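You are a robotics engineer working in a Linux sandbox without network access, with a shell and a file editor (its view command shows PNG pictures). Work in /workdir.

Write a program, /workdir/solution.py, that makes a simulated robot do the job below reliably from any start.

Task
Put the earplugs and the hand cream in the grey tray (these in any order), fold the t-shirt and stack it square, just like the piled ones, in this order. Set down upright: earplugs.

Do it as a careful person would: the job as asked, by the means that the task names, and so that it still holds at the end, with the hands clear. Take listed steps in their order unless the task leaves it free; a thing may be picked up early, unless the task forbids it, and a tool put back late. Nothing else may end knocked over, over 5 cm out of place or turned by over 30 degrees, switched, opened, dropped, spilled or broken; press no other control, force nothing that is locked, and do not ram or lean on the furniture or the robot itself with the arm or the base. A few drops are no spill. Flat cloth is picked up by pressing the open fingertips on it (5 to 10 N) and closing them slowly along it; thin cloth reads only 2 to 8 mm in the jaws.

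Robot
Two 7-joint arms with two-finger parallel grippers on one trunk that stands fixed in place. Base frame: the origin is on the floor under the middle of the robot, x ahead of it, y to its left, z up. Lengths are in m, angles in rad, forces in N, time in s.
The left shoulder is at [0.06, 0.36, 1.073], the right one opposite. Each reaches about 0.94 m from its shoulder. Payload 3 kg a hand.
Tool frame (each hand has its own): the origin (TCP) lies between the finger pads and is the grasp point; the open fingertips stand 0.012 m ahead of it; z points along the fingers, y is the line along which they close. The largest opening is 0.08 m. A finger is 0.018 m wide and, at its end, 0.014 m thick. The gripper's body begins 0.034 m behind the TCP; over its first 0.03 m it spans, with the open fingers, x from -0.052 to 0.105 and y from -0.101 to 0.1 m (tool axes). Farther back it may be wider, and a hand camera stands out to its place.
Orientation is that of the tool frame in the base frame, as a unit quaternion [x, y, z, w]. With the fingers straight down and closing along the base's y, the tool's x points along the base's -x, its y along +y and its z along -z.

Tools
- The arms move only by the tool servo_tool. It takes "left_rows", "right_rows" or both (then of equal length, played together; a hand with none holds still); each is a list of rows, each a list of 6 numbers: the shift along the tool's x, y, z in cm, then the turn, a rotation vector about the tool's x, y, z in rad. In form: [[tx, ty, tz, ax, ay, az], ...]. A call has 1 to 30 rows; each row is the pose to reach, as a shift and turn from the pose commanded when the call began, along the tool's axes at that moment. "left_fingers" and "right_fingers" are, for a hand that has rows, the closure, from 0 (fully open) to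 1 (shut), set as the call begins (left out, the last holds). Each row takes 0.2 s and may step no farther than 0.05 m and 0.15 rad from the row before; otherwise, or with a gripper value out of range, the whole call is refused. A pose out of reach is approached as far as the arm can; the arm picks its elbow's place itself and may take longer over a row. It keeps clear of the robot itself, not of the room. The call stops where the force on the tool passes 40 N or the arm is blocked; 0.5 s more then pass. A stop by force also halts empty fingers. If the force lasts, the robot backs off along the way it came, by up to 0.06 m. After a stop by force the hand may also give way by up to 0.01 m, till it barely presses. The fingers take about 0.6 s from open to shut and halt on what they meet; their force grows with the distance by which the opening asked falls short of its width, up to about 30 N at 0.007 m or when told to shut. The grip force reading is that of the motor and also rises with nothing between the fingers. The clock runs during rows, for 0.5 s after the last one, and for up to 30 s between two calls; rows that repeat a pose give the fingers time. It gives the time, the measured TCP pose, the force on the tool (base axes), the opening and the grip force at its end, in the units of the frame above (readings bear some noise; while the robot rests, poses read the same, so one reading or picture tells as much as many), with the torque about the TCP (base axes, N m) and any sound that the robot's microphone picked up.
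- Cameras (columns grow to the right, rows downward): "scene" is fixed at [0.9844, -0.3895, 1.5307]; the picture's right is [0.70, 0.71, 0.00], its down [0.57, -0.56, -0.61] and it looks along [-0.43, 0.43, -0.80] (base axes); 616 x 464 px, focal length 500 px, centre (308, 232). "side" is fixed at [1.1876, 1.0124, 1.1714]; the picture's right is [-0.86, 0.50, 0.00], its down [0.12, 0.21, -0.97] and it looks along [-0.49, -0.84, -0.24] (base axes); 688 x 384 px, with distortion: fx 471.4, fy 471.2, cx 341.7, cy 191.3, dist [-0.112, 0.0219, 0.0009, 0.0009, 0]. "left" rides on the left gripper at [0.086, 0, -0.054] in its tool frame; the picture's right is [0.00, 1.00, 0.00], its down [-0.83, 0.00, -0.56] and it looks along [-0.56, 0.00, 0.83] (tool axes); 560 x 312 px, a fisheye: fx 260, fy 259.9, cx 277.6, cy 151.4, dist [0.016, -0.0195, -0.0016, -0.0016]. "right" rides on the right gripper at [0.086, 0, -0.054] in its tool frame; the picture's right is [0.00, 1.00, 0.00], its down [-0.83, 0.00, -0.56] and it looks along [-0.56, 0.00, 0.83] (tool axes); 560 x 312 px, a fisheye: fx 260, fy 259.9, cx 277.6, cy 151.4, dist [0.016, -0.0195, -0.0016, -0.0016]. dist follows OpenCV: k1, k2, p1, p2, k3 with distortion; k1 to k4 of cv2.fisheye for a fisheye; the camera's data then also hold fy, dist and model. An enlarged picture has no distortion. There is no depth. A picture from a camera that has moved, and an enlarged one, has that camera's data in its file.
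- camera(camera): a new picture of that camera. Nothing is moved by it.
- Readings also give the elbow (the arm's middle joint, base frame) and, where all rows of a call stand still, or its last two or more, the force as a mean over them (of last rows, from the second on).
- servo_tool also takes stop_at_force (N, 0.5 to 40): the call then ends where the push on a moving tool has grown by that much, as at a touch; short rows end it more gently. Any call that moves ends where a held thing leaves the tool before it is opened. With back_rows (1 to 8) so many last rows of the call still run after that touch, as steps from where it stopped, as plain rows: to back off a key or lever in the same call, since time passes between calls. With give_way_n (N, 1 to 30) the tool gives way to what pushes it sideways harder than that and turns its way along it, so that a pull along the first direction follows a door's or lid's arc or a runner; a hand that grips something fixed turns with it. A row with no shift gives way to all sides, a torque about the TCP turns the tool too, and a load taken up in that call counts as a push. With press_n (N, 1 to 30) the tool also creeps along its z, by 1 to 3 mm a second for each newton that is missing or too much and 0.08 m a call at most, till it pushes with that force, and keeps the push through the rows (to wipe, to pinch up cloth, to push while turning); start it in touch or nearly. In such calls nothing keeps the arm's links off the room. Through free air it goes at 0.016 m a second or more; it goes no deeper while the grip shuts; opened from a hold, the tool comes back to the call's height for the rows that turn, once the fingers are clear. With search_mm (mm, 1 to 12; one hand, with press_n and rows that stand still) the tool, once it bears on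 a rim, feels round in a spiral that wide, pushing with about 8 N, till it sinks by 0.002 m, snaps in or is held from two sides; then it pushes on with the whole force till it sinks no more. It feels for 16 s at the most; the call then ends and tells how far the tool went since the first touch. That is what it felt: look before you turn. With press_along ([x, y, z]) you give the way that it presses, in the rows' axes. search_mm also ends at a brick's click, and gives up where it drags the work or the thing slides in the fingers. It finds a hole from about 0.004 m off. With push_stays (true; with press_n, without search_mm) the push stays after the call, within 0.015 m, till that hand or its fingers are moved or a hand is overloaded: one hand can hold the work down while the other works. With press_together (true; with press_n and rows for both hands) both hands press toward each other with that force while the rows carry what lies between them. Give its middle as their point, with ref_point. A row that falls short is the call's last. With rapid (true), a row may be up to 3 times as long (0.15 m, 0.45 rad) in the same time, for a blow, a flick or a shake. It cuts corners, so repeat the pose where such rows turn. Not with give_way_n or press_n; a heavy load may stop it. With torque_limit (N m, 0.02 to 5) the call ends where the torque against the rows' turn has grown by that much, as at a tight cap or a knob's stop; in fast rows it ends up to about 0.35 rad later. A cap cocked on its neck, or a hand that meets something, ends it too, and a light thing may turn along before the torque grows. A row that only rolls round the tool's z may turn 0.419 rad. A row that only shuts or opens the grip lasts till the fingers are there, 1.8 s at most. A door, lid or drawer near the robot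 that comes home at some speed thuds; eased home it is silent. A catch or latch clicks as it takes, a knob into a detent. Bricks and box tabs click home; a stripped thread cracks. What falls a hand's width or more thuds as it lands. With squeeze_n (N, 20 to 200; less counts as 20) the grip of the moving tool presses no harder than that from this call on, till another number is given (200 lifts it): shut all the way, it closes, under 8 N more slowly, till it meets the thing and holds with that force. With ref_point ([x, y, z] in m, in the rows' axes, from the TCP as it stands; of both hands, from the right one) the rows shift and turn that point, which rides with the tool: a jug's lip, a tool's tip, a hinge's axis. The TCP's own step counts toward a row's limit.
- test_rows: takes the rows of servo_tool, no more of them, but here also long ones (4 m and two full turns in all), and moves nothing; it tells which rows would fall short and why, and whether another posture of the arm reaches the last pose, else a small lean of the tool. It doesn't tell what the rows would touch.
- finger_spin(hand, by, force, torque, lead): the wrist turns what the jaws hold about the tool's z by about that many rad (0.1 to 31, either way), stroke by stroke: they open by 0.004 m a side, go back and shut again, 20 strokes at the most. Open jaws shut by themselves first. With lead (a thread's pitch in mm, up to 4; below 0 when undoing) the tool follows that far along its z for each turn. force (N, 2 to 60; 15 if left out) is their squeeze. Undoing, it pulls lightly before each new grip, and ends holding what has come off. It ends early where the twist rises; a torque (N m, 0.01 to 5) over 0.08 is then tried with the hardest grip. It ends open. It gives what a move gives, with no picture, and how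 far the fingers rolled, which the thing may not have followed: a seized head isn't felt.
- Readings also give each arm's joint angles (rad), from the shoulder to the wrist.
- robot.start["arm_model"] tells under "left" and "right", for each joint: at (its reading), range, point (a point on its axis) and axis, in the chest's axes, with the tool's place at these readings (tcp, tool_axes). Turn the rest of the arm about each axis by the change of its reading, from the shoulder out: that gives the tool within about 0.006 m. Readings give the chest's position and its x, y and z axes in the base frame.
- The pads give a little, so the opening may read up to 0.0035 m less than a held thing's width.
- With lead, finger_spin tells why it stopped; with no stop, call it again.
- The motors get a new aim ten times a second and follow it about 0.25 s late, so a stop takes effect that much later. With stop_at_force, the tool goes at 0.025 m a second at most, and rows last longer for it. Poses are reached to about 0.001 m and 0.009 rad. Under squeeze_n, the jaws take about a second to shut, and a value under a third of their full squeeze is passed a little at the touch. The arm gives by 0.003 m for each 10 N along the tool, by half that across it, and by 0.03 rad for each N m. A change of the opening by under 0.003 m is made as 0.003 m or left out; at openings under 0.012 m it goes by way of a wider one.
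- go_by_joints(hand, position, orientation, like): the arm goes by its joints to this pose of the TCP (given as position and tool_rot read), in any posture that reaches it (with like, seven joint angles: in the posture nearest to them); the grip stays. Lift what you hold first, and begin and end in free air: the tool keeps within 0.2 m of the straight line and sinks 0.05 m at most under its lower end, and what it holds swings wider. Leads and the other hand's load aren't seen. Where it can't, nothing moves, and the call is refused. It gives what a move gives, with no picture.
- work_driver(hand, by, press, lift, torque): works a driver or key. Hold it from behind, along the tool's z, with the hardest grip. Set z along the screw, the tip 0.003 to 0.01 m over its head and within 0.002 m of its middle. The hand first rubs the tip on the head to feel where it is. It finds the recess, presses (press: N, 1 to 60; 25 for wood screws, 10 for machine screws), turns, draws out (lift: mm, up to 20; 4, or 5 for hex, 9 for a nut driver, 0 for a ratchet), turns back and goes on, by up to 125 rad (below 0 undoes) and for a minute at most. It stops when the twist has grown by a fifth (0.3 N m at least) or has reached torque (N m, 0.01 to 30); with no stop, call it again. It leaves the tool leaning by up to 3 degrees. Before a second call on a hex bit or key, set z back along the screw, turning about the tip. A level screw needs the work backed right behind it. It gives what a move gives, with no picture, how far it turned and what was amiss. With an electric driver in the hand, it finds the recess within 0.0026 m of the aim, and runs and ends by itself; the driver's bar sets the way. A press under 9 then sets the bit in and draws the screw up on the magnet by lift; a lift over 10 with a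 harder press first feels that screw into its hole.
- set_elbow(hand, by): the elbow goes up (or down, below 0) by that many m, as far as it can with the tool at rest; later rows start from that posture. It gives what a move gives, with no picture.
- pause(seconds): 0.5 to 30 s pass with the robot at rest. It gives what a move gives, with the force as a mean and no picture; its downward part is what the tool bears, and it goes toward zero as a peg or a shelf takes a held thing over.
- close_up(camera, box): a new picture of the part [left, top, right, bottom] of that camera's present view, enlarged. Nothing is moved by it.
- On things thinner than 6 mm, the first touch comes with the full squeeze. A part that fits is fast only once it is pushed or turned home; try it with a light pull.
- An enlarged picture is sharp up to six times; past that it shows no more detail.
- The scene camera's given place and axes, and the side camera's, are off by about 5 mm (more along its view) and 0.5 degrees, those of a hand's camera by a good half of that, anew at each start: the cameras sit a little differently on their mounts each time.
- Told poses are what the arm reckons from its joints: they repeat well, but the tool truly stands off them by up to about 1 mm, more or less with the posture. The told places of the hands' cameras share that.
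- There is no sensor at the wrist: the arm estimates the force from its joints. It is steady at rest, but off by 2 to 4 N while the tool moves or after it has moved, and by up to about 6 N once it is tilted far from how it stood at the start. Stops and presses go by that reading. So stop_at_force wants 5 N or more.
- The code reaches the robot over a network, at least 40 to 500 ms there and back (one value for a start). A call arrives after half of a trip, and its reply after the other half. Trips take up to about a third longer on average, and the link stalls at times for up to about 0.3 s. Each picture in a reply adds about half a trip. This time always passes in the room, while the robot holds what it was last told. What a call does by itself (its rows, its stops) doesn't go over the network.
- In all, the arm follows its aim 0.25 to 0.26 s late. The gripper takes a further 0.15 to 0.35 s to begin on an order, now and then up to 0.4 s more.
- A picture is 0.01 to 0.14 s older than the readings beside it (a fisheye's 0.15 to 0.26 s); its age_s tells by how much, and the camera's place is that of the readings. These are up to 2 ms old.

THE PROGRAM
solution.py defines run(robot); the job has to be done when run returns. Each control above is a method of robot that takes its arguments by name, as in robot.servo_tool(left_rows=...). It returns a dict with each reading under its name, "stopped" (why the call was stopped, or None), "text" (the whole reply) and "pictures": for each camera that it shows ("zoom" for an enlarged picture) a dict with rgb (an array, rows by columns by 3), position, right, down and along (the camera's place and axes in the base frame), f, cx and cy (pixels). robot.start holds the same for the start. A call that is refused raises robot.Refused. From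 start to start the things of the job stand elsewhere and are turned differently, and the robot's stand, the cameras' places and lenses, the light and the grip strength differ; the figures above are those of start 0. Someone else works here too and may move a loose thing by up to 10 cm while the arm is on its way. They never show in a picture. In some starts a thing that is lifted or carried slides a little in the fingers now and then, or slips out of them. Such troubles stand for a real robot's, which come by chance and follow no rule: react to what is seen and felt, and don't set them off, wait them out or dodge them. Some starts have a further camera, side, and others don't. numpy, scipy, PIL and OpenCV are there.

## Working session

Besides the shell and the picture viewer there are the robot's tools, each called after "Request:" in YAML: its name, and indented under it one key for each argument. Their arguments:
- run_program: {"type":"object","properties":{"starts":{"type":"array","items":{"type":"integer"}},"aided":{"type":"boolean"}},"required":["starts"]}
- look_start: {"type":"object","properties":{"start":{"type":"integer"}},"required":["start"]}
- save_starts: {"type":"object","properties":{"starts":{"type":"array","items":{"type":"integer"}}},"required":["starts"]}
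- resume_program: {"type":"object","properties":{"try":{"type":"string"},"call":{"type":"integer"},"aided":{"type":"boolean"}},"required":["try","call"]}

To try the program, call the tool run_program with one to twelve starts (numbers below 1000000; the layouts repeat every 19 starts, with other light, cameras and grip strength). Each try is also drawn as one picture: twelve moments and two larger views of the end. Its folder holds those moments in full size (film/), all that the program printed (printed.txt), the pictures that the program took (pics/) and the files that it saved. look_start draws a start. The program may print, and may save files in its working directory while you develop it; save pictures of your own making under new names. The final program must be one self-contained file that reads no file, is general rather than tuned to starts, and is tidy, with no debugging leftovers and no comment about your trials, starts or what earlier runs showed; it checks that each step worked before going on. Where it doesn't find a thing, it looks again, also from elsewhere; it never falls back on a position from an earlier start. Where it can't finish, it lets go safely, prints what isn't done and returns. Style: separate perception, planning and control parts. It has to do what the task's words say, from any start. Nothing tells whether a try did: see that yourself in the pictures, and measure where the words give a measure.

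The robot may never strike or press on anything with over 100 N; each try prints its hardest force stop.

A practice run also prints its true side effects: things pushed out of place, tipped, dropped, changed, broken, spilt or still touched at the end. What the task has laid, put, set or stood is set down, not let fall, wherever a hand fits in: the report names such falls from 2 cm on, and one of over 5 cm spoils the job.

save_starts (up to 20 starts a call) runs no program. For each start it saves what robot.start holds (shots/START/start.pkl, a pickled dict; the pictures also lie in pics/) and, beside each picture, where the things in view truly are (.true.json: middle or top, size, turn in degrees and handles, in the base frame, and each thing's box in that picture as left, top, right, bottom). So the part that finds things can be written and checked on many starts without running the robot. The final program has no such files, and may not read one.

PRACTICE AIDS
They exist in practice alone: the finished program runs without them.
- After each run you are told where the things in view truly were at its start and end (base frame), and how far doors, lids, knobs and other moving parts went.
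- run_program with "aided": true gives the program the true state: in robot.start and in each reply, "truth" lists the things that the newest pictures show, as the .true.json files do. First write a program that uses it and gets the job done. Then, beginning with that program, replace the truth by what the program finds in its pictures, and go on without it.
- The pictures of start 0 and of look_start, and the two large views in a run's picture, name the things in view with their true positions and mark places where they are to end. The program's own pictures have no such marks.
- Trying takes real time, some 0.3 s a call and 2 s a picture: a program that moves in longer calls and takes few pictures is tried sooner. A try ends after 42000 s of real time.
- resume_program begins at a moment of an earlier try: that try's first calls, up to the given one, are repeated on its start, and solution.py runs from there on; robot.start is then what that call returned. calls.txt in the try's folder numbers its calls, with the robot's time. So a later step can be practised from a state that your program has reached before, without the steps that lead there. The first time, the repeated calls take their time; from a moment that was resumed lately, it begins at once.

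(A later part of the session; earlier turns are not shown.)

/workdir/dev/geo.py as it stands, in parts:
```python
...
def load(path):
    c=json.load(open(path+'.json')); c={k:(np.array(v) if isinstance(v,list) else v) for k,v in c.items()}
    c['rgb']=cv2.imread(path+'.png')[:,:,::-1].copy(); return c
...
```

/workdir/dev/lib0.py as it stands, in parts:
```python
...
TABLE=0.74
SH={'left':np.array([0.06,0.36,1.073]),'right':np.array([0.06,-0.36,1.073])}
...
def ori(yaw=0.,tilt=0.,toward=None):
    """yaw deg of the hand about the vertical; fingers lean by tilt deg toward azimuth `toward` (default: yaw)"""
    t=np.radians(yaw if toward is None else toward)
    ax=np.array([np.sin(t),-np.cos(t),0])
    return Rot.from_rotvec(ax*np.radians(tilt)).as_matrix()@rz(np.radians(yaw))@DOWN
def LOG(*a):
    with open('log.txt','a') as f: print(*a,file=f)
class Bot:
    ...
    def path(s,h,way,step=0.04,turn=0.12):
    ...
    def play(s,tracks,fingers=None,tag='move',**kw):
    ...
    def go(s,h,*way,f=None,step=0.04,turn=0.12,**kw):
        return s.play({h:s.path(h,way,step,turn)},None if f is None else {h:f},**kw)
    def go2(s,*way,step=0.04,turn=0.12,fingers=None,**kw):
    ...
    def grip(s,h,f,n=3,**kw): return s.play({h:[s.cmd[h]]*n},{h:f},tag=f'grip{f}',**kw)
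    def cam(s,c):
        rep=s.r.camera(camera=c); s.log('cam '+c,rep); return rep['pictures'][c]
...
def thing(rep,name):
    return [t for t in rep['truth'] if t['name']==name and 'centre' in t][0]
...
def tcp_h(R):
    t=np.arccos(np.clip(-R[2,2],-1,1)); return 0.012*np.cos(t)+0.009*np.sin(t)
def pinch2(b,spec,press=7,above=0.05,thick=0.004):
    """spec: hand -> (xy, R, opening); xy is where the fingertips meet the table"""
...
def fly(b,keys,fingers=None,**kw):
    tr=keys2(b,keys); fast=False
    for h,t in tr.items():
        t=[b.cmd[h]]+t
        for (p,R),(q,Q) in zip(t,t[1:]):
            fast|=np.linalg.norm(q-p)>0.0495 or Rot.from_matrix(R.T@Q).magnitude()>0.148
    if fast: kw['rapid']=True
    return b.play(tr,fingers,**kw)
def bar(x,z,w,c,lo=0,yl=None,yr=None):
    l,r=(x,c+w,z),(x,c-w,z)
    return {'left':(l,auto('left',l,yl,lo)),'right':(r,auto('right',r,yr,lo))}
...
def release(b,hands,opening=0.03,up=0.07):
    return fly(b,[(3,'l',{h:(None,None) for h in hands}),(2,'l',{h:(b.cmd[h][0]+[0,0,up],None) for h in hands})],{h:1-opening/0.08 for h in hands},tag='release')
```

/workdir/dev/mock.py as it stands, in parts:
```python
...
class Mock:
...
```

View /workdir/v/m.png

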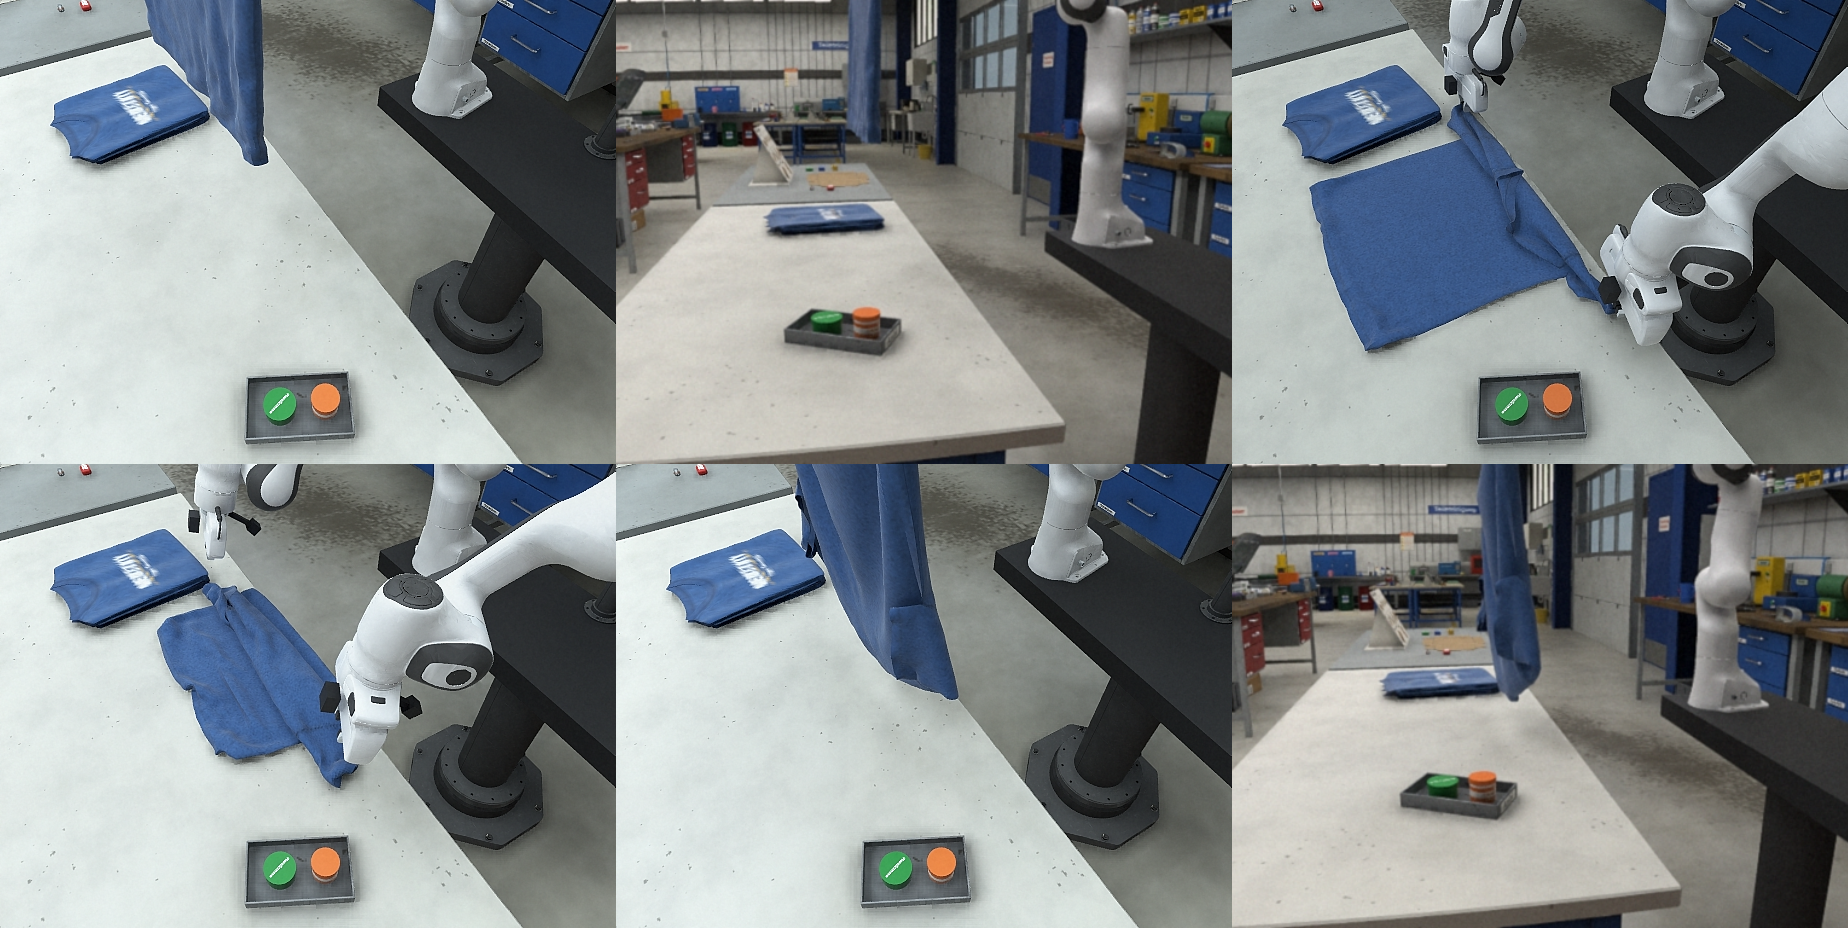

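```bash
cd /workdir; cat > dev/e8.py <<'E'
def jars(b):
    s=b.r.start
    tr=thing(s,'grey tray'); c=np.array(tr['centre']); a=tr['yaw']+90; ax=np.array([np.cos(np.radians(a)),np.sin(np.radians(a)),0])
    a=(a+90)%180-90; ax=np.array([np.cos(np.radians(a)),np.sin(np.radians(a)),0])
    for name,off,yaw,zg,w in(('hand cream',0.03,a+90 if a<0 else a-90,0.762,0.052),('earplugs',-0.042,a,0.778,0.045)):
        p=np.array(thing(s,name)['centre']); R=ori(yaw)
        b.go('left',((p[0],p[1],0.86),R),((p[0],p[1],zg),R),f=0)
        b.grip('left',1-(w-0.005)/0.08,n=4)
        q=c+ax*off
        b.go('left',((p[0],p[1],0.85),R),((q[0],q[1],0.85),R),((q[0],q[1],zg+0.012),R))
        b.go('left',((q[0],q[1],zg),R),stop_at_force=5,step=0.005)
        b.grip('left',1-(w+0.01)/0.08)
        b.go('left',((q[0],q[1],0.88),R))
def run(robot):
    b=Bot(robot); sy=thing(robot.start,'work t-shirt')['centre'][1]; d=sy+0.291
    if d>0.1:
        b.go('right',((0.6,sy-0.43,0.9),ori(0)),((0.6,sy-0.43,0.765),None),f=1)
        b.cam('right')
        b.go('right',((0.69,sy-0.43,0.765),None),stop_at_force=12,step=0.01)
        b.go('right',((0.6,sy-0.43,0.765),None),((0.6,sy-0.43,0.9),None),((0.7,sy-0.43,0.85),None))
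        b.go('right',((0.7,sy-0.43,0.76),None),stop_at_force=8,step=0.01)
        b.go('right',((0.6,sy-0.43,1.1),None),f=0)
        b.cam('right')
    jars(b)
    b.play({'left':b.path('left',[((0.55,0.1+d,0.95),ori(-45,12))],0.048)},{'left':0.5})
    pinch2(b,{'right':((0.672,-0.328+d),ori(-12,0),0.04)},thick=0.008)
    b.go('right',((0.68,-0.37+d,0.85),ori(-12,30,toward=80)),step=0.048)
    pinch2(b,{'left':((0.606,-0.238+d),ori(-40,15),0.04)})
    c=-0.24+d
    b.go2((((0.62,-0.12+d,1.0),ori(-35,30)),((0.66,-0.42+d,1.0),ori(10,30))),
          (((0.62,c+0.26,1.25),ori(-25,45)),((0.62,c-0.26,1.25),ori(0,45))),
          (((0.58,c+0.355,1.42),ori(-20,55)),((0.58,c-0.355,1.42),ori(-5,55))),step=0.048)
    b.cam('scene'); b.cam('left'); b.cam('right')
    fly(b,[(3,'l',bar(0.50,1.35,0.355,c,45)),(6,'l',bar(0.50,1.08,0.355,c,30)),(9,'l',bar(0.84,0.95,0.355,c,30)),(3,'l',bar(0.86,1.03,0.355,c,40)),(6,'l',bar(0.84,0.80,0.31,c,25))])
    release(b,SH,up=0.1)
    fly(b,[(5,'s',{'left':((0.55,c+0.22,1.1),ori(0,0)),'right':((0.55,c-0.22,1.1),ori(0,0))})],{'left':0,'right':0})
    b.cam('scene'); b.cam('left'); b.cam('right')
E
cat dev/lib0.py dev/e8.py > solution.py
cat > dev/dry.py <<'E'
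import sys,json,glob,os; sys.path.insert(0,'/workdir/dev')
import mock,runpy,numpy as np
os.chdir('/tmp'); open('log.txt','w')
for st in map(int,sys.argv[1:]):
    tr=[]
    for f in glob.glob(f'/workdir/shots/{st}/pics/*.true.json'): tr+=json.load(open(f))['things']
    m=mock.Mock(st,truth=tr); m.start['truth']=tr
    runpy.run_path('/workdir/solution.py')['run'](m); print(st,'t',round(m.t,1))
E
python3 dev/dry.py 3 4
```

```text
MOCK call 18: close: row 11 0.075
MOCK call 19: close: row 3 0.075
MOCK call 20: close: row 3 0.075
MOCK call 21: close: row 2 0.083
3 t 52.2
MOCK call 23: close: row 11 0.075
MOCK call 24: close: row 3 0.075
MOCK call 25: close: row 3 0.075
MOCK call 26: close: row 2 0.083
4 t 67.3
```

Request:
run_program:
  starts: [3,4]
  aided: true

```text
start 3: the program ran to its end; ended at 60 s after 30 calls; force stops 0; side effects: none; picture: runs/010_start3/film.png
truly, at the start (base frame, m): earplugs middle [0.603, -0.047, 0.763], turned -114.0 degrees; grey tray top [0.799, 0.187, 0.744], turned -117.0 degrees; hand cream middle [0.71, 0.01, 0.755], turned 18.0 degrees; work t-shirt middle [0.79, -0.291, 0.757], its own corners (two of the hem, then the upper outer ends) [[0.758, -0.438, 0.742], [0.78, -0.432, 0.741], [0.596, -0.231, 0.741], [0.687, -0.324, 0.746]], the middle of its top edge [0.854, -0.038, 0.746], 32% lying open; grey tray middle [0.799, 0.187, 0.752], turned -117.0 degrees
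truly, at the end (base frame, m): earplugs middle [0.761, 0.206, 0.767], turned -114.0 degrees; grey tray top [0.799, 0.187, 0.744], turned -117.0 degrees; hand cream middle [0.826, 0.174, 0.759], turned 18.0 degrees; work t-shirt middle [0.636, -0.588, 0.768], its own corners (two of the hem, then the upper outer ends) [[0.479, -0.635, 0.713], [0.617, -0.584, 0.741], [0.587, -0.481, 0.744], [0.87, -0.555, 0.794]], the middle of its top edge [0.595, -0.631, 0.805], 22% lying open

start 4: the program ran to its end; ended at 86 s after 37 calls; force stops 1, the hardest at 96 N; side effects: none; picture: runs/010_start4/film.png
truly, at the start (base frame, m): earplugs middle [0.665, 0.151, 0.763], turned -108.0 degrees; grey tray top [0.677, 0.341, 0.744], turned -81.0 degrees; hand cream middle [0.786, 0.206, 0.755], turned -165.0 degrees; work t-shirt middle [0.79, -0.141, 0.757], its own corners (two of the hem, then the upper outer ends) [[0.758, -0.288, 0.742], [0.78, -0.282, 0.741], [0.596, -0.081, 0.741], [0.687, -0.174, 0.746]], the middle of its top edge [0.854, 0.112, 0.746], 32% lying open; grey tray middle [0.677, 0.341, 0.752], turned -81.0 degrees
truly, at the end (base frame, m): earplugs middle [0.635, 0.334, 0.767], turned -108.0 degrees; grey tray top [0.677, 0.341, 0.744], turned -81.0 degrees; hand cream middle [0.738, 0.214, 0.755], turned -163.0 degrees; work t-shirt middle [0.65, -0.433, 0.768], its own corners (two of the hem, then the upper outer ends) [[0.488, -0.537, 0.731], [0.648, -0.436, 0.741], [0.606, -0.32, 0.746], [0.914, -0.39, 0.755]], the middle of its top edge [0.595, -0.501, 0.788], 21% lying open; grey tray middle [0.677, 0.341, 0.752], turned -81.0 degrees
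```

```bash
cd /workdir; ls runs/010_start3 runs/010_start4; for s in 3 4; do cat $(find runs/010_start$s -name log.txt) | cut -c1-190 | grep -v '^      T'; done
```

```text
runs/010_start3:
calls.txt
film
film.png
log.txt
pics
printed.txt
solution.py

runs/010_start4:
calls.txt
film
film.png
log.txt
pics
printed.txt
solution.py
[1] move t=3.2 w=49886 | l 0.710,0.010,0.763 F-1,-0,-1 o80.0 g0 | r 0.605,-0.336,1.067 F2,-0,0 o80.0 g0
[2] grip0.4125 t=5.1 w=49887 | l 0.709,0.010,0.762 F0,0,-2 o51.8 g21 | r 0.605,-0.336,1.067 F2,-0,-0 o80.0 g0
[3] move t=7.9 w=49890 | l 0.825,0.174,0.774 F1,1,-1 o51.8 g20 | r 0.604,-0.336,1.067 F1,-0,-1 o80.0 g0
[4] move t=9.2 w=49891 | l 0.826,0.173,0.766 F-0,0,2 o51.8 g21 | r 0.605,-0.336,1.067 F1,-0,-1 o80.0 g0 STOP stopped in row 3 (left hand): the force on the tool changed by as much as was ask
[5] grip0.22499999999999998 t=10.8 w=49892 | l 0.826,0.173,0.766 F-0,0,2 o62.1 g0 | r 0.605,-0.336,1.067 F1,-0,-1 o80.0 g0
[6] move t=11.9 w=49893 | l 0.826,0.174,0.880 F-0,-0,-0 o62.1 g0 | r 0.605,-0.336,1.067 F1,0,-2 o80.0 g0
[7] move t=15.9 w=49895 | l 0.603,-0.048,0.780 F-1,-0,0 o80.0 g0 | r 0.605,-0.336,1.067 F1,0,-0 o80.0 g0
[8] grip0.5 t=17.9 w=49896 | l 0.603,-0.047,0.779 F-0,-0,-0 o44.8 g21 | r 0.605,-0.336,1.067 F1,1,-1 o80.0 g0
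[9] move t=20.8 w=49898 | l 0.762,0.206,0.790 F0,-0,0 o44.8 g21 | r 0.604,-0.336,1.067 F1,1,1 o80.0 g0
[10] move t=22.2 w=49900 | l 0.761,0.206,0.783 F-1,1,0 o44.8 g21 | r 0.605,-0.336,1.067 F1,1,0 o80.0 g0 STOP stopped in row 3 (left hand): the force on the tool changed by as much as was ask
[11] grip0.3125 t=23.5 w=49901 | l 0.761,0.206,0.783 F-1,1,-0 o55.0 g0 | r 0.605,-0.336,1.067 F1,1,0 o80.0 g0
[12] move t=24.7 w=49901 | l 0.761,0.207,0.879 F0,0,-1 o55.0 g0 | r 0.605,-0.335,1.067 F1,1,-0 o80.0 g0
[13] move t=26.6 w=49902 | l 0.549,0.100,0.950 F1,1,-1 o40.0 g0 | r 0.604,-0.335,1.067 F1,0,1 o80.0 g0
[14] approach t=28.9 w=49908 | l 0.550,0.101,0.950 F-0,0,-1 o40.0 g0 | r 0.671,-0.328,0.760 F0,-0,3 o40.0 g0
[15] press t=30.1 w=49917 | l 0.550,0.101,0.950 F-0,0,-1 o40.0 g0 | r 0.672,-0.328,0.757 F-0,-0,5 o40.0 g0
[16] close t=32.8 w=49945 | l 0.550,0.101,0.950 F-0,0,-1 o40.0 g0 | r 0.672,-0.328,0.757 F1,-1,6 o3.8 g35
[17] move t=34.7 w=49962 | l 0.550,0.100,0.950 F1,-1,-0 o40.0 g0 | r 0.679,-0.370,0.847 F2,1,-0 o3.8 g35
[18] approach t=37.5 w=49985 | l 0.603,-0.236,0.759 F0,-1,0 o40.0 g0 | r 0.680,-0.370,0.846 F2,0,1 o3.8 g35
[19] press t=38.6 w=49994 | l 0.605,-0.237,0.755 F-0,1,6 o40.0 g0 | r 0.680,-0.370,0.846 F2,0,1 o3.8 g35
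[20] close t=44.6 w=50034 | l 0.606,-0.237,0.755 F2,1,8 o1.0 g0 | r 0.680,-0.370,0.846 F2,1,1 o3.8 g35
[21] move t=48.7 w=50066 | l 0.581,0.114,1.416 F2,1,-4 o1.0 g0 | r 0.582,-0.594,1.417 F1,0,-1 o3.8 g35
[22] cam scene t=None w=50067
[23] cam left t=None w=50068
[24] cam right t=None w=50070
[25] move t=55.0 w=50120 | l 0.839,0.070,0.796 F-0,1,-1 o1.0 g0 | r 0.840,-0.549,0.798 F2,2,5 o3.5 g35
[26] release t=57.0 w=50139 | l 0.839,0.070,0.895 F1,1,-2 o29.8 g0 | r 0.840,-0.550,0.894 F2,-0,-1 o29.4 g0
[27] move t=59.3 w=50144 | l 0.549,-0.021,1.097 F2,-0,0 o80.0 g0 | r 0.550,-0.460,1.096 F1,1,0 o80.0 g0
[28] cam scene t=None w=50145
[29] cam left t=None w=50145
[30] cam right t=None w=50145
[1] move t=3.7 w=49886 | l 0.478,0.268,1.028 F-1,-0,-1 o80.1 g0 | r 0.600,-0.572,0.766 F-1,-1,1 o0.0 g16
[2] cam right t=None w=49886
[3] move t=7.4 w=49889 | l 0.478,0.268,1.028 F0,-0,-1 o80.1 g0 | r 0.652,-0.570,0.765 F-1,-0,0 o0.0 g15 STOP stopped in row 6 (right hand): the force on the tool changed by as much as was as
[4] move t=10.1 w=49891 | l 0.478,0.268,1.028 F-1,-0,-2 o80.1 g0 | r 0.700,-0.572,0.850 F-1,-1,1 o0.0 g15
[5] move t=13.7 w=49893 | l 0.478,0.268,1.028 F-1,0,-0 o80.1 g0 | r 0.700,-0.571,0.791 F-0,-1,0 o0.0 g15 STOP stopped in row 7 (right hand): the force on the tool changed by as much as was a
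[6] move t=16.3 w=49895 | l 0.478,0.267,1.028 F1,-1,2 o80.1 g0 | r 0.600,-0.572,1.100 F-1,0,2 o79.8 g0
[7] cam right t=None w=49896
[8] move t=20.7 w=49898 | l 0.787,0.206,0.782 F1,-1,1 o80.1 g0 | r 0.600,-0.572,1.100 F-1,0,1 o79.8 g0 STOP stopped in row 15 (left hand): the force on the tool passed its limit at 96 N (the
[9] grip0.4125 t=22.7 w=49900 | l 0.787,0.206,0.782 F1,-1,1 o46.9 g0 | r 0.600,-0.572,1.100 F-1,0,1 o79.8 g0
[10] move t=25.3 w=49901 | l 0.707,0.346,0.773 F0,-0,1 o46.9 g0 | r 0.599,-0.572,1.101 F-1,-0,0 o79.8 g0
[11] move t=26.7 w=49902 | l 0.707,0.346,0.762 F0,-0,-0 o46.9 g0 | r 0.600,-0.572,1.100 F-0,-0,0 o79.8 g0
[12] grip0.22499999999999998 t=28.5 w=49903 | l 0.707,0.346,0.762 F0,-0,-1 o61.9 g0 | r 0.600,-0.572,1.100 F-0,-0,0 o79.8 g0
[13] move t=29.9 w=49904 | l 0.707,0.346,0.880 F-0,-1,-0 o61.9 g0 | r 0.600,-0.572,1.100 F-1,-1,-0 o79.8 g0
[14] move t=34.1 w=49906 | l 0.666,0.151,0.778 F0,0,1 o79.8 g0 | r 0.599,-0.572,1.100 F-1,-0,1 o79.8 g0
[15] grip0.5 t=37.0 w=49908 | l 0.665,0.151,0.778 F0,0,-1 o44.8 g20 | r 0.599,-0.572,1.100 F-1,-0,0 o79.8 g0
[16] move t=39.6 w=49910 | l 0.636,0.334,0.790 F0,-0,0 o44.8 g21 | r 0.600,-0.572,1.101 F-1,-0,1 o79.8 g0
[17] move t=41.2 w=49912 | l 0.636,0.334,0.782 F2,-0,-0 o44.8 g20 | r 0.600,-0.572,1.100 F-1,-0,1 o79.8 g0 STOP stopped in row 3 (left hand): the force on the tool changed by as much as was 
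[18] grip0.3125 t=43.0 w=49913 | l 0.636,0.334,0.782 F1,-0,-1 o54.9 g0 | r 0.600,-0.572,1.100 F-1,-0,1 o79.8 g0
[19] move t=44.4 w=49914 | l 0.634,0.335,0.880 F0,-2,-1 o54.9 g0 | r 0.600,-0.572,1.100 F-0,0,1 o79.8 g0
[20] move t=47.0 w=49915 | l 0.549,0.250,0.949 F0,1,1 o39.9 g0 | r 0.600,-0.572,1.100 F-0,0,1 o79.8 g0
[21] approach t=50.6 w=49922 | l 0.549,0.250,0.950 F1,-1,-1 o39.9 g0 | r 0.672,-0.178,0.761 F-0,1,0 o39.5 g0
[22] press t=52.0 w=49935 | l 0.549,0.250,0.950 F1,-0,-0 o39.9 g0 | r 0.673,-0.178,0.757 F-1,0,6 o39.5 g0
[23] close t=55.0 w=49962 | l 0.549,0.250,0.950 F1,-1,-1 o39.9 g0 | r 0.673,-0.178,0.757 F-0,1,7 o4.2 g12
[24] move t=56.8 w=49978 | l 0.549,0.250,0.949 F-1,-1,-0 o39.9 g0 | r 0.679,-0.220,0.845 F-1,-0,1 o3.8 g20
[25] approach t=59.8 w=50001 | l 0.604,-0.086,0.758 F0,0,-0 o39.9 g0 | r 0.679,-0.220,0.846 F-1,-0,1 o3.8 g20
[26] press t=61.2 w=50011 | l 0.606,-0.088,0.755 F-0,1,8 o39.9 g1 | r 0.679,-0.220,0.846 F-1,-0,0 o3.8 g20
[27] close t=67.3 w=50056 | l 0.606,-0.088,0.755 F1,0,7 o1.8 g0 | r 0.679,-0.220,0.846 F-1,-1,1 o3.8 g20
[28] move t=71.7 w=50085 | l 0.580,0.267,1.415 F0,0,0 o0.0 g15 | r 0.582,-0.442,1.417 F-3,1,-4 o3.8 g20
[29] cam scene t=None w=50087
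[30] cam left t=None w=50090
[31] cam right t=None w=50092
[32] move t=79.4 w=50139 | l 0.838,0.221,0.794 F0,0,-1 o0.0 g15 | r 0.839,-0.401,0.795 F-2,-1,-2 o3.8 g20
[33] release t=81.9 w=50158 | l 0.838,0.222,0.894 F1,1,-0 o30.1 g0 | r 0.839,-0.401,0.896 F-2,-0,0 o29.7 g0
[34] move t=84.5 w=50165 | l 0.550,0.131,1.095 F1,-1,-1 o80.1 g0 | r 0.551,-0.310,1.097 F-1,-0,0 o79.8 g0
[35] cam scene t=None w=50165
[36] cam left t=None w=50166
[37] cam right t=None w=50167
```

View /workdir/runs/010_start4/film.png

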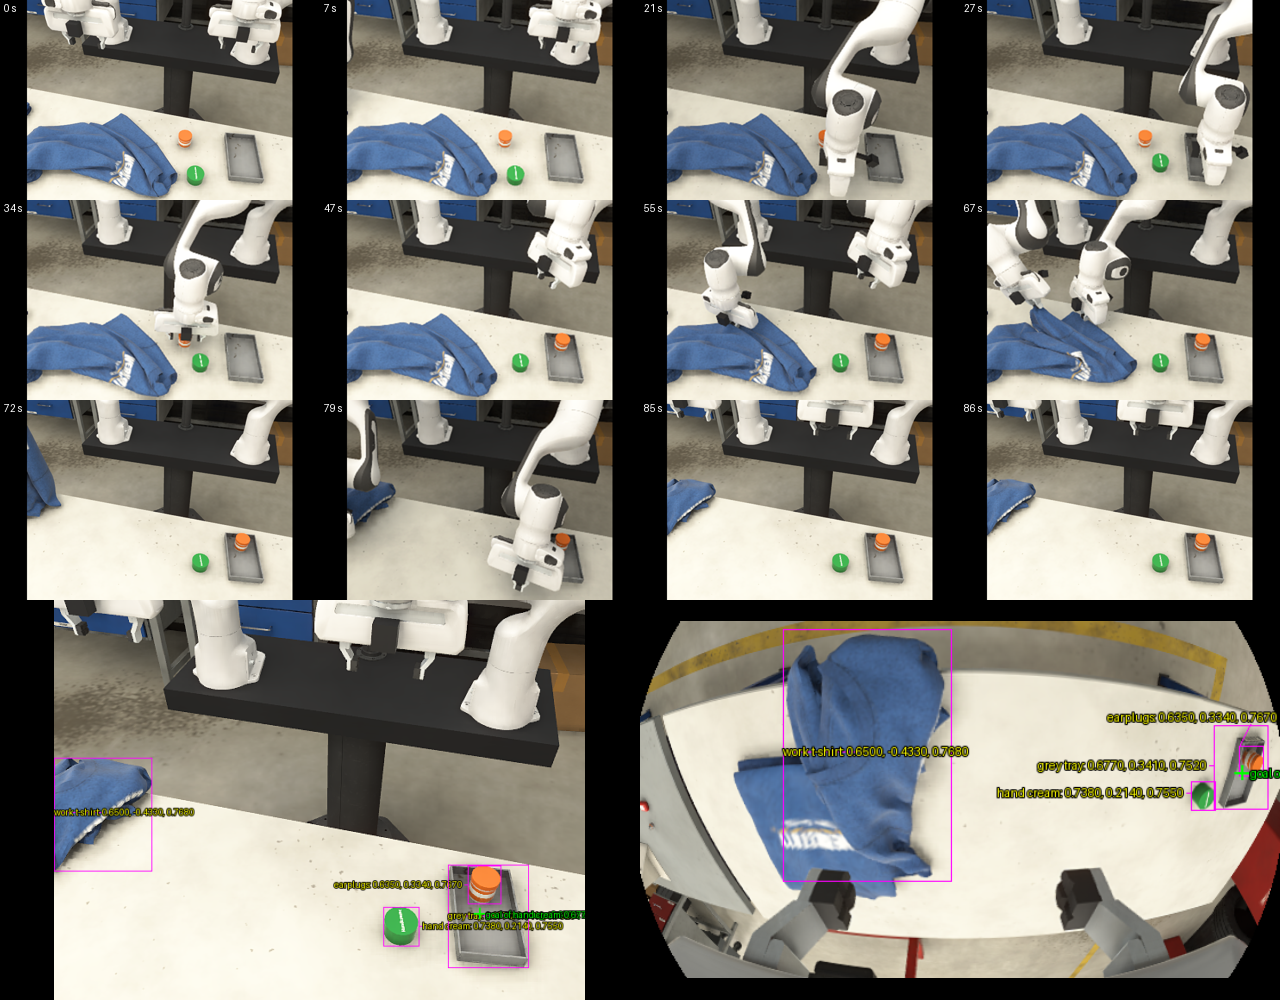

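```bash
cd /workdir; for r in 002 003 004 005 006 007 009; do echo == $r; grep -h -E 'press|close|grip' -A1 runs/${r}_start3/printed.txt | grep -v '^      T' | cut -c1-170 | head -24; done
```

```text
== 002
== 003
left_grip_force: 0.1
left_joint angles: [0.297, -0.031, 0.101, 2.112, 0.003, 1.061, 0.396]
--
right_grip_force: 0.1
right_joint angles: [0.058, 0.503, 0.035, 1.543, -0.019, 1.096, 0.098]
--
dict_keys(['stopped', 'text', 'time_s', 'left_position', 'left_tool_rot', 'left_ft_force', 'left_wrist_torque', 'left_opening', 'left_grip_force', 'left_joint angles', 'l
[2] cam right t=None wall=46363
--
left_grip_force: 0.2
left_joint angles: [0.297, -0.033, 0.101, 2.114, 0.003, 1.061, 0.394]
--
right_grip_force: 0.1
right_joint angles: [-0.485, 0.897, -0.049, 1.45, 0.051, 0.799, -0.552]
--
left_grip_force: 0.0
left_joint angles: [0.297, -0.031, 0.101, 2.114, 0.003, 1.061, 0.394]
--
right_grip_force: 0.1
right_joint angles: [-0.155, 0.597, -0.01, 2.182, 0.014, 0.367, -0.178]
== 004
[2] grip1 t=6.5 wall=46500 | l [0.7093, 0.0098, 0.7619] F[0.3, 0.9, -2.1] o0.0518 g17.6 | r [0.6047, -0.3356, 1.0672] F[1.8, -0.3, -0.2] o0.08 g0.0
      {'centre': [0.79, -0.291, 0.757], 'corners': [[0.93, -0.49, 0.742], [0.865, -0.019, 0.749], [0.688, -0.095, 0.741], [0.742, -0.522, 0.749]], 'top_z': 0.814, 'own_co
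--
[5] grip0.22750000000000004 t=12.1 wall=46504 | l [0.8256, 0.1731, 0.7654] F[0.3, -0.1, 0.3] o0.0621 g0.1 | r [0.6047, -0.3357, 1.0671] F[0.6, 0.3, -0.3] o0.08 g0.1
      {'centre': [0.79, -0.291, 0.757], 'corners': [[0.93, -0.49, 0.742], [0.865, -0.019, 0.749], [0.688, -0.095, 0.741], [0.742, -0.522, 0.749]], 'top_z': 0.814, 'own_co
--
[8] grip1 t=20.7 wall=46508 | l [0.6025, -0.0464, 0.7796] F[-1.1, 0.8, -0.1] o0.0448 g17.2 | r [0.6047, -0.3356, 1.0672] F[1.3, 0.4, 0.3] o0.08 g0.1
      {'centre': [0.79, -0.291, 0.757], 'corners': [[0.93, -0.49, 0.742], [0.865, -0.019, 0.749], [0.688, -0.095, 0.741], [0.742, -0.522, 0.749]], 'top_z': 0.814, 'own_co
--
[11] grip0.31499999999999995 t=26.6 wall=46513 | l [0.7611, 0.2065, 0.7833] F[-0.1, -0.7, 1.3] o0.055 g0.1 | r [0.6047, -0.3355, 1.0671] F[1.0, 0.4, -0.7] o0.08 g0.0
      {'centre': [0.79, -0.291, 0.757], 'corners': [[0.93, -0.49, 0.742], [0.865, -0.019, 0.749], [0.688, -0.095, 0.741], [0.742, -0.522, 0.749]], 'top_z': 0.814, 'own_co
--
[16] grip0.375 t=35.5 wall=46533 | l [0.6117, -0.2259, 0.7555] F[-0.3, 1.3, 5.7] o0.0499 g0.1 | r [0.6046, -0.3353, 1.0673] F[1.5, -0.1, 0.7] o0.08 g0.1
      {'centre': [0.79, -0.291, 0.757], 'corners': [[0.93, -0.49, 0.742], [0.865, -0.019, 0.749], [0.688, -0.096, 0.741], [0.742, -0.522, 0.749]], 'top_z': 0.814, 'own_co
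[17] grip1 t=39.4 wall=46566 | l [0.6123, -0.2253, 0.7558] F[0.7, 0.2, 6.8] o0.0032 g35.2 | r [0.6046, -0.3353, 1.0673] F[1.4, 0.0, 0.8] o0.08 g0.2
      {'centre': [0.783, -0.293, 0.757], 'corners': [[0.93, -0.49, 0.742], [0.838, -0.014, 0.749], [0.602, -0.212, 0.74], [0.743, -0.524, 0.749]], 'top_z': 0.814, 'own_co
== 005
== 006
[3] grip0.5 t=35.2 wall=47012 | l [0.5511, 0.0992, 0.9523] F[1.5, 0.4, -1.2] o0.055 g0.1 | r [0.6718, -0.3281, 0.765] F[1.9, 0.0, 1.0] o0.04 g0.1
      {'centre': [0.79, -0.291, 0.757], 'corners': [[0.93, -0.49, 0.742], [0.865, -0.019, 0.749], [0.688, -0.095, 0.741], [0.742, -0.522, 0.749]], 'top_z': 0.814, 'own_co
[4] grip1 t=41.2 wall=47065 | l [0.5509, 0.0993, 0.9524] F[1.5, 0.4, -1.1] o0.055 g0.0 | r [0.6724, -0.3282, 0.7572] F[0.4, 0.7, 6.6] o0.0022 g6.7
      {'centre': [0.789, -0.293, 0.757], 'corners': [[0.93, -0.49, 0.742], [0.863, -0.02, 0.75], [0.686, -0.097, 0.741], [0.742, -0.523, 0.749]], 'top_z': 0.814, 'own_cor
--
[10] grip0.4375 t=47.0 wall=47109 | l [0.6137, -0.2309, 0.7631] F[0.1, 1.0, 3.5] o0.0448 g0.0 | r [0.6793, -0.3602, 0.8466] F[0.4, -0.6, 0.9] o0.0022 g6.9
      {'centre': [0.787, -0.299, 0.761], 'corners': [[0.93, -0.49, 0.742], [0.842, -0.013, 0.748], [0.669, -0.122, 0.741], [0.742, -0.523, 0.749]], 'top_z': 0.84, 'own_co
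[11] grip1 t=49.2 wall=47126 | l [0.6142, -0.2307, 0.7583] F[-0.1, 0.5, 7.7] o0.0 g27.0 | r [0.6792, -0.3601, 0.8467] F[0.4, -0.6, 0.9] o0.0022 g6.7
      {'centre': [0.785, -0.3, 0.761], 'corners': [[0.93, -0.49, 0.742], [0.837, -0.012, 0.748], [0.664, -0.125, 0.742], [0.742, -0.523, 0.749]], 'top_z': 0.84, 'own_corn
== 007
[3] press t=34.6 wall=47383 | l [0.5508, 0.0991, 0.9524] F[-0.2, 0.8, -1.4] o0.04 g0.1 | r [0.6718, -0.3281, 0.7569] F[0.4, -0.3, 4.5] o0.04 g0.0
      {'centre': [0.79, -0.292, 0.757], 'corners': [[0.93, -0.49, 0.742], [0.865, -0.019, 0.749], [0.687, -0.096, 0.741], [0.742, -0.522, 0.749]], 'top_z': 0.814, 'own_co
[4] close t=37.2 wall=47410 | l [0.5507, 0.0991, 0.9524] F[-0.5, 0.8, -1.1] o0.04 g0.0 | r [0.6725, -0.3279, 0.7568] F[1.8, 0.6, 5.5] o0.0035 g34.9
      {'centre': [0.787, -0.297, 0.757], 'corners': [[0.93, -0.49, 0.742], [0.85, -0.022, 0.749], [0.678, -0.11, 0.741], [0.743, -0.524, 0.749]], 'top_z': 0.815, 'own_cor
--
[7] press t=42.6 wall=47461 | l [0.6077, -0.2384, 0.7554] F[-1.1, 2.2, 4.0] o0.04 g0.2 | r [0.6795, -0.3697, 0.8468] F[1.1, 0.6, 1.5] o0.0035 g35.2
      {'centre': [0.783, -0.307, 0.762], 'corners': [[0.93, -0.49, 0.742], [0.793, -0.004, 0.747], [0.595, -0.25, 0.741], [0.731, -0.523, 0.75]], 'top_z': 0.851, 'own_cor
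[8] close t=48.6 wall=47514 | l [0.6091, -0.2396, 0.7555] F[0.2, 1.8, 8.0] o0.0045 g11.5 | r [0.6794, -0.3697, 0.8469] F[1.2, 0.5, 1.6] o0.0035 g35.0
      {'centre': [0.781, -0.308, 0.762], 'corners': [[0.93, -0.49, 0.742], [0.805, -0.021, 0.763], [0.665, -0.123, 0.741], [0.731, -0.524, 0.75]], 'top_z': 0.851, 'own_co
== 009
[5] press t=65.5 wall=49198 | l [0.7866, -0.0948, 0.7595] F[-0.9, 1.9, 4.0] o0.0301 g0.0 | r [0.7877, -0.4795, 0.7543] F[-0.2, 0.6, 6.2] o0.0304 g0.1
      {'centre': [0.644, -0.257, 0.751], 'corners': [[0.812, -0.499, 0.743], [0.667, 0.088, 0.754], [0.564, 0.029, 0.748], [0.589, -0.546, 0.749]], 'top_z': 0.786, 'own_c
[6] close t=71.5 wall=49254 | l [0.788, -0.096, 0.7592] F[-0.1, 2.3, 7.0] o0.0038 g8.2 | r [0.7884, -0.4793, 0.7544] F[1.9, 2.0, 7.2] o0.0038 g35.3
      {'centre': [0.646, -0.257, 0.751], 'corners': [[0.822, -0.481, 0.759], [0.667, 0.088, 0.754], [0.564, 0.028, 0.748], [0.589, -0.545, 0.748]], 'top_z': 0.786, 'own_cgrep: runs/002_start3/printed.txt: No such file or directory
```

```bash
cd /workdir; ls runs/010_start3/film; python3 dev/m.py 010 3 film 2>/dev/null; python3 - <<'E'
import cv2,glob,numpy as np
fs=sorted(glob.glob('/workdir/runs/010_start3/film/*'))
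print(fs)
ims=[cv2.imread(f) for f in fs[4:10]]
cv2.imwrite('/workdir/v/m.png',np.vstack([np.hstack(ims[:3]),np.hstack(ims[3:])]))
E
```

```text
00_0s.png
01_5s.png
02_11s.png
03_16s.png
04_22s.png
05_29s.png
06_35s.png
07_45s.png
08_49s.png
09_55s.png
10_59s.png
11_60s.png
12
['/workdir/runs/010_start3/film/00_0s.png', '/workdir/runs/010_start3/film/01_5s.png', '/workdir/runs/010_start3/film/02_11s.png', '/workdir/runs/010_start3/film/03_16s.png', '/workdir/runs/010_start3/film/04_22s.png', '/workdir/runs/010_start3/film/05_29s.png', '/workdir/runs/010_start3/film/06_35s.png', '/workdir/runs/010_start3/film/07_45s.png', '/workdir/runs/010_start3/film/08_49s.png', '/workdir/runs/010_start3/film/09_55s.png', '/workdir/runs/010_start3/film/10_59s.png', '/workdir/runs/010_start3/film/11_60s.png']
```

View /workdir/v/m.png

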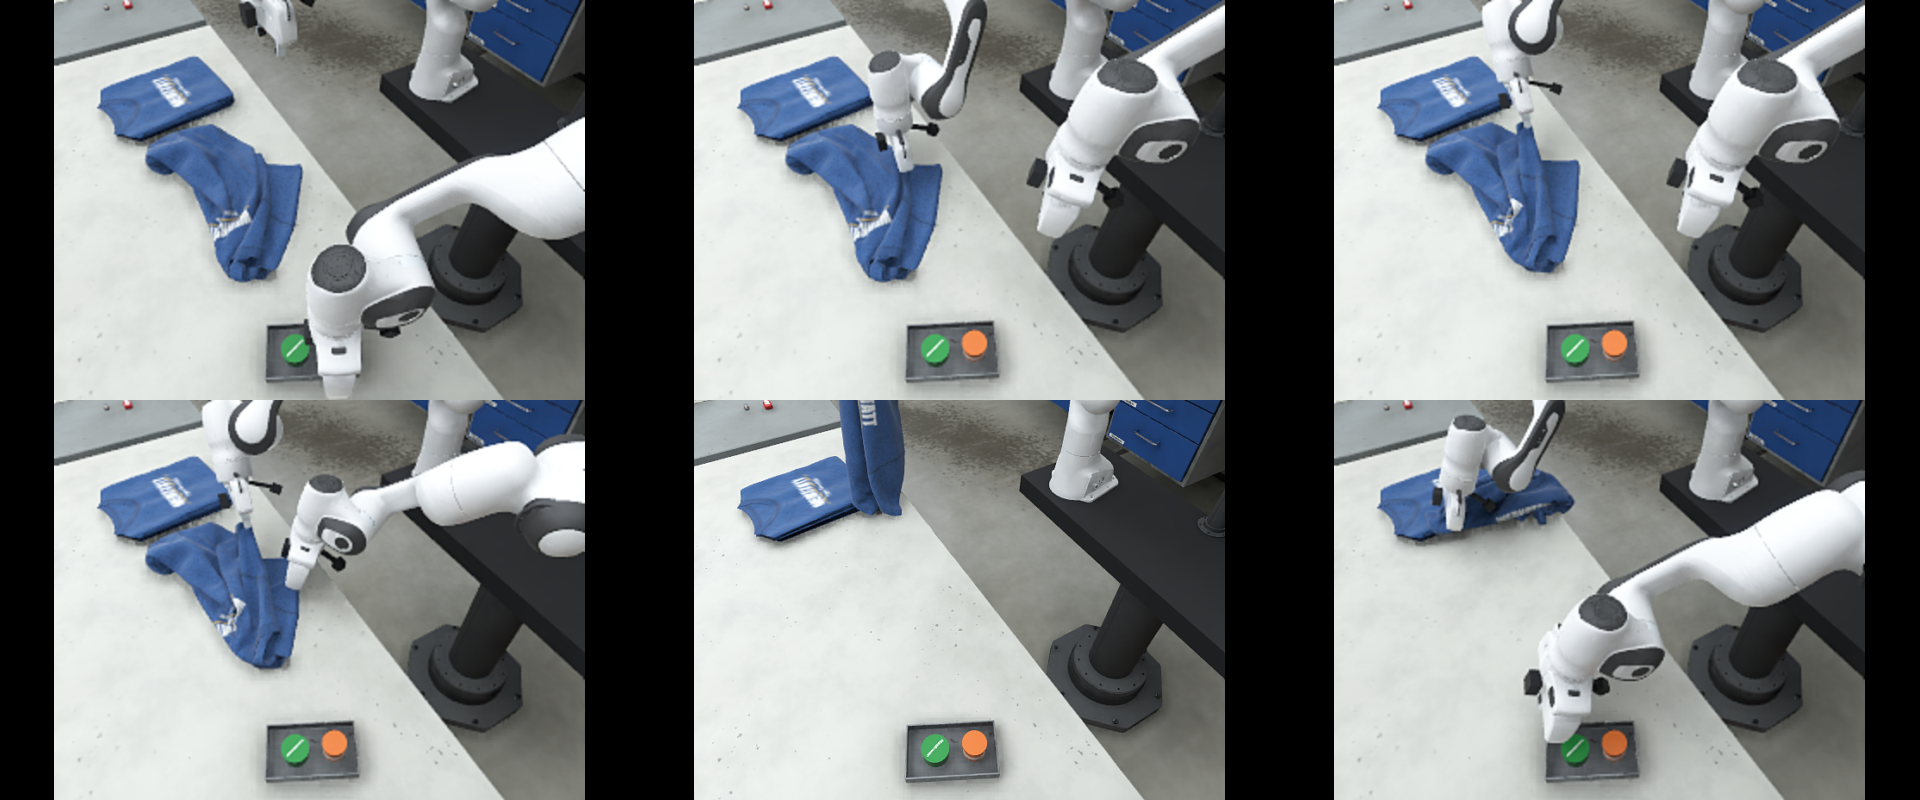

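```bash
cd /workdir; python3 - <<'E'
import pickle,numpy as np
print({n:round(pickle.load(open(f'shots/{n}/start.pkl','rb'))['left_position'][0]+pickle.load(open(f'shots/{n}/start.pkl','rb'))['right_position'][1],4) for n in range(19)})
E
cat >> dev/lib0.py <<'E'
def which(robot):
    import os,re
    LOG('cwd',os.getcwd())
    k=robot.start['left_position'][0]+robot.start['right_position'][1]
    return min(KEYS,key=lambda n:abs(KEYS[n]-k))
E
python3 - <<'E' >> dev/lib0.py
import pickle
L=lambda n:pickle.load(open(f'/workdir/shots/{n}/start.pkl','rb'))
print('KEYS=',{n:round(L(n)['left_position'][0]+L(n)['right_position'][1],4) for n in range(19)})
E
cat > dev/e9.py <<'E'
def run(robot):
    b=Bot(robot); n=which(robot); LOG('start',n)
    h='left'; P=np.array([0.62,0.47,0.0]) if thing(robot.start,'grey tray')['centre'][1]<0.26 else np.array([0.62,0.54,0.])
    P[1]=thing(robot.start,'grey tray')['centre'][1]+0.17
    for tilt,mode in ((0,'p'),(15,'p'),(15,'v'),(15,'z'),(0,'z'),(15,'m')):
        R=ori(0,tilt); P[2]=TABLE+tcp_h(R); LOG('---',tilt,mode)
        b.go(h,(P+[0,0,0.04],R),(P+[0,0,0.003],R),f=0.5,step=0.02)
        kw={'p':dict(press_n=7),'m':dict(press_n=7),'v':dict(press_n=7,press_along=[float(v) for v in R.T@[0,0,-1.]]),'z':{}}[mode]
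        if mode=='z': b.go(h,(P-[0,0,0.002],R),(P-[0,0,0.002],R))
        else: b.play({h:[b.cmd[h]]*3},None,tag='press',**kw)
        if mode=='m':
            for k in range(3):
                p,R=b.cmd[h]; r=b.play({h:[(p+[0.0004*(i%2),0,0],R) for i in range(1,4)]},{h:1},tag='close',**kw)
        else:
            r=b.play({h:[b.cmd[h]]*3},{h:1},tag='close',**kw)
        if mode=='p': LOG(r['text'][:200],'...',r['text'][-300:])
        b.go(h,(P+[0,0,0.04],R))
E
cat dev/lib0.py dev/e9.py > solution.py
```

```text
{0: 0.3039, 1: 0.3631, 2: 0.2755, 3: 0.2181, 4: 0.3113, 5: 0.4447, 6: 0.2195, 7: 0.3108, 8: 0.2503, 9: 0.179, 10: 0.3651, 11: 0.3035, 12: 0.4092, 13: 0.4227, 14: 0.2763, 15: 0.4323, 16: 0.2182, 17: 0.5239, 18: 0.2905}
```

Request:
run_program:
  starts: [3,6,9]
  aided: true

```text
start 3: the program ran to its end; ended at 36 s after 26 calls; force stops 2, the hardest at 40 N; side effects: none; picture: runs/011_start3/film.png
truly, at the start (base frame, m): earplugs middle [0.603, -0.047, 0.763], turned -114.0 degrees; grey tray top [0.799, 0.187, 0.744], turned -117.0 degrees; hand cream middle [0.71, 0.01, 0.755], turned 18.0 degrees; work t-shirt middle [0.79, -0.291, 0.757], its own corners (two of the hem, then the upper outer ends) [[0.758, -0.438, 0.742], [0.78, -0.432, 0.741], [0.596, -0.231, 0.741], [0.687, -0.324, 0.746]], the middle of its top edge [0.854, -0.038, 0.746], 32% lying open; grey tray middle [0.799, 0.187, 0.752], turned -117.0 degrees
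truly, at the end (base frame, m): earplugs middle [0.603, -0.047, 0.763], turned -114.0 degrees; grey tray top [0.799, 0.187, 0.744], turned -117.0 degrees; hand cream middle [0.71, 0.01, 0.755], turned 18.0 degrees; work t-shirt middle [0.79, -0.291, 0.757], its own corners (two of the hem, then the upper outer ends) [[0.758, -0.438, 0.742], [0.78, -0.432, 0.741], [0.596, -0.231, 0.741], [0.687, -0.324, 0.746]], the middle of its top edge [0.854, -0.038, 0.746], 32% lying open; grey tray middle [0.799, 0.187, 0.752], turned -117.0 degrees

start 6: the program ran to its end; ended at 42 s after 26 calls; force stops 0; side effects: none; picture: runs/011_start6/film.png
truly, at the start (base frame, m): earplugs middle [0.629, -0.076, 0.763], turned 23.0 degrees; grey tray top [0.709, 0.187, 0.744], turned -104.0 degrees; hand cream middle [0.687, 0.001, 0.755], turned 177.0 degrees; work t-shirt middle [0.79, -0.291, 0.757], its own corners (two of the hem, then the upper outer ends) [[0.758, -0.438, 0.742], [0.78, -0.432, 0.741], [0.596, -0.231, 0.741], [0.687, -0.324, 0.746]], the middle of its top edge [0.854, -0.038, 0.746], 32% lying open; grey tray middle [0.709, 0.187, 0.752], turned -104.0 degrees
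truly, at the end (base frame, m): earplugs middle [0.629, -0.076, 0.763], turned 23.0 degrees; grey tray top [0.709, 0.187, 0.744], turned -104.0 degrees; hand cream middle [0.687, 0.001, 0.755], turned 177.0 degrees; work t-shirt middle [0.79, -0.291, 0.757], its own corners (two of the hem, then the upper outer ends) [[0.758, -0.438, 0.742], [0.78, -0.432, 0.741], [0.596, -0.231, 0.741], [0.687, -0.324, 0.746]], the middle of its top edge [0.854, -0.038, 0.746], 32% lying open; grey tray middle [0.709, 0.187, 0.752], turned -104.0 degrees

start 9: the program crashed; ended at 0 s after 0 calls; force stops 0; side effects: none; picture: runs/011_start9/film.png
truly, at the start (base frame, m): earplugs middle [0.639, -0.041, 0.763], turned 42.0 degrees; grey tray top [0.81, 0.223, 0.744], turned -118.0 degrees; hand cream middle [0.771, 0.092, 0.755], turned -168.0 degrees; work t-shirt middle [0.79, -0.291, 0.757], its own corners (two of the hem, then the upper outer ends) [[0.758, -0.438, 0.742], [0.78, -0.432, 0.741], [0.596, -0.231, 0.741], [0.687, -0.324, 0.746]], the middle of its top edge [0.854, -0.038, 0.746], 32% lying open
truly, at the end (base frame, m): earplugs middle [0.639, -0.041, 0.763], turned 42.0 degrees; grey tray top [0.81, 0.223, 0.744], turned -118.0 degrees; hand cream middle [0.771, 0.092, 0.755], turned -168.0 degrees; work t-shirt middle [0.79, -0.291, 0.757], its own corners (two of the hem, then the upper outer ends) [[0.758, -0.438, 0.742], [0.78, -0.432, 0.741], [0.596, -0.231, 0.741], [0.687, -0.324, 0.746]], the middle of its top edge [0.854, -0.038, 0.746], 32% lying open
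Traceback (most recent call last):
  File "solution.py", line 168, in run
    h='left'; P=np.array([0.62,0.47,0.0]) if thing(robot.start,'grey tray')['centre'][1]<0.26 else np.array([0.62,0.54,0.])
                                             ~~~~~^^^^^^^^^^^^^^^^^^^^^^^^^
  File "solution.py", line 76, in thing
    return [t for t in rep['truth'] if t['name']==name and 'centre' in t][0]
           ~~~~~~~~~~~~~~~~~~~~~~~~~~~~~~~~~~~~~~~~~~~~~~~~~~~~~~~~~~~~~~^^^
IndexError: list index out of range
```

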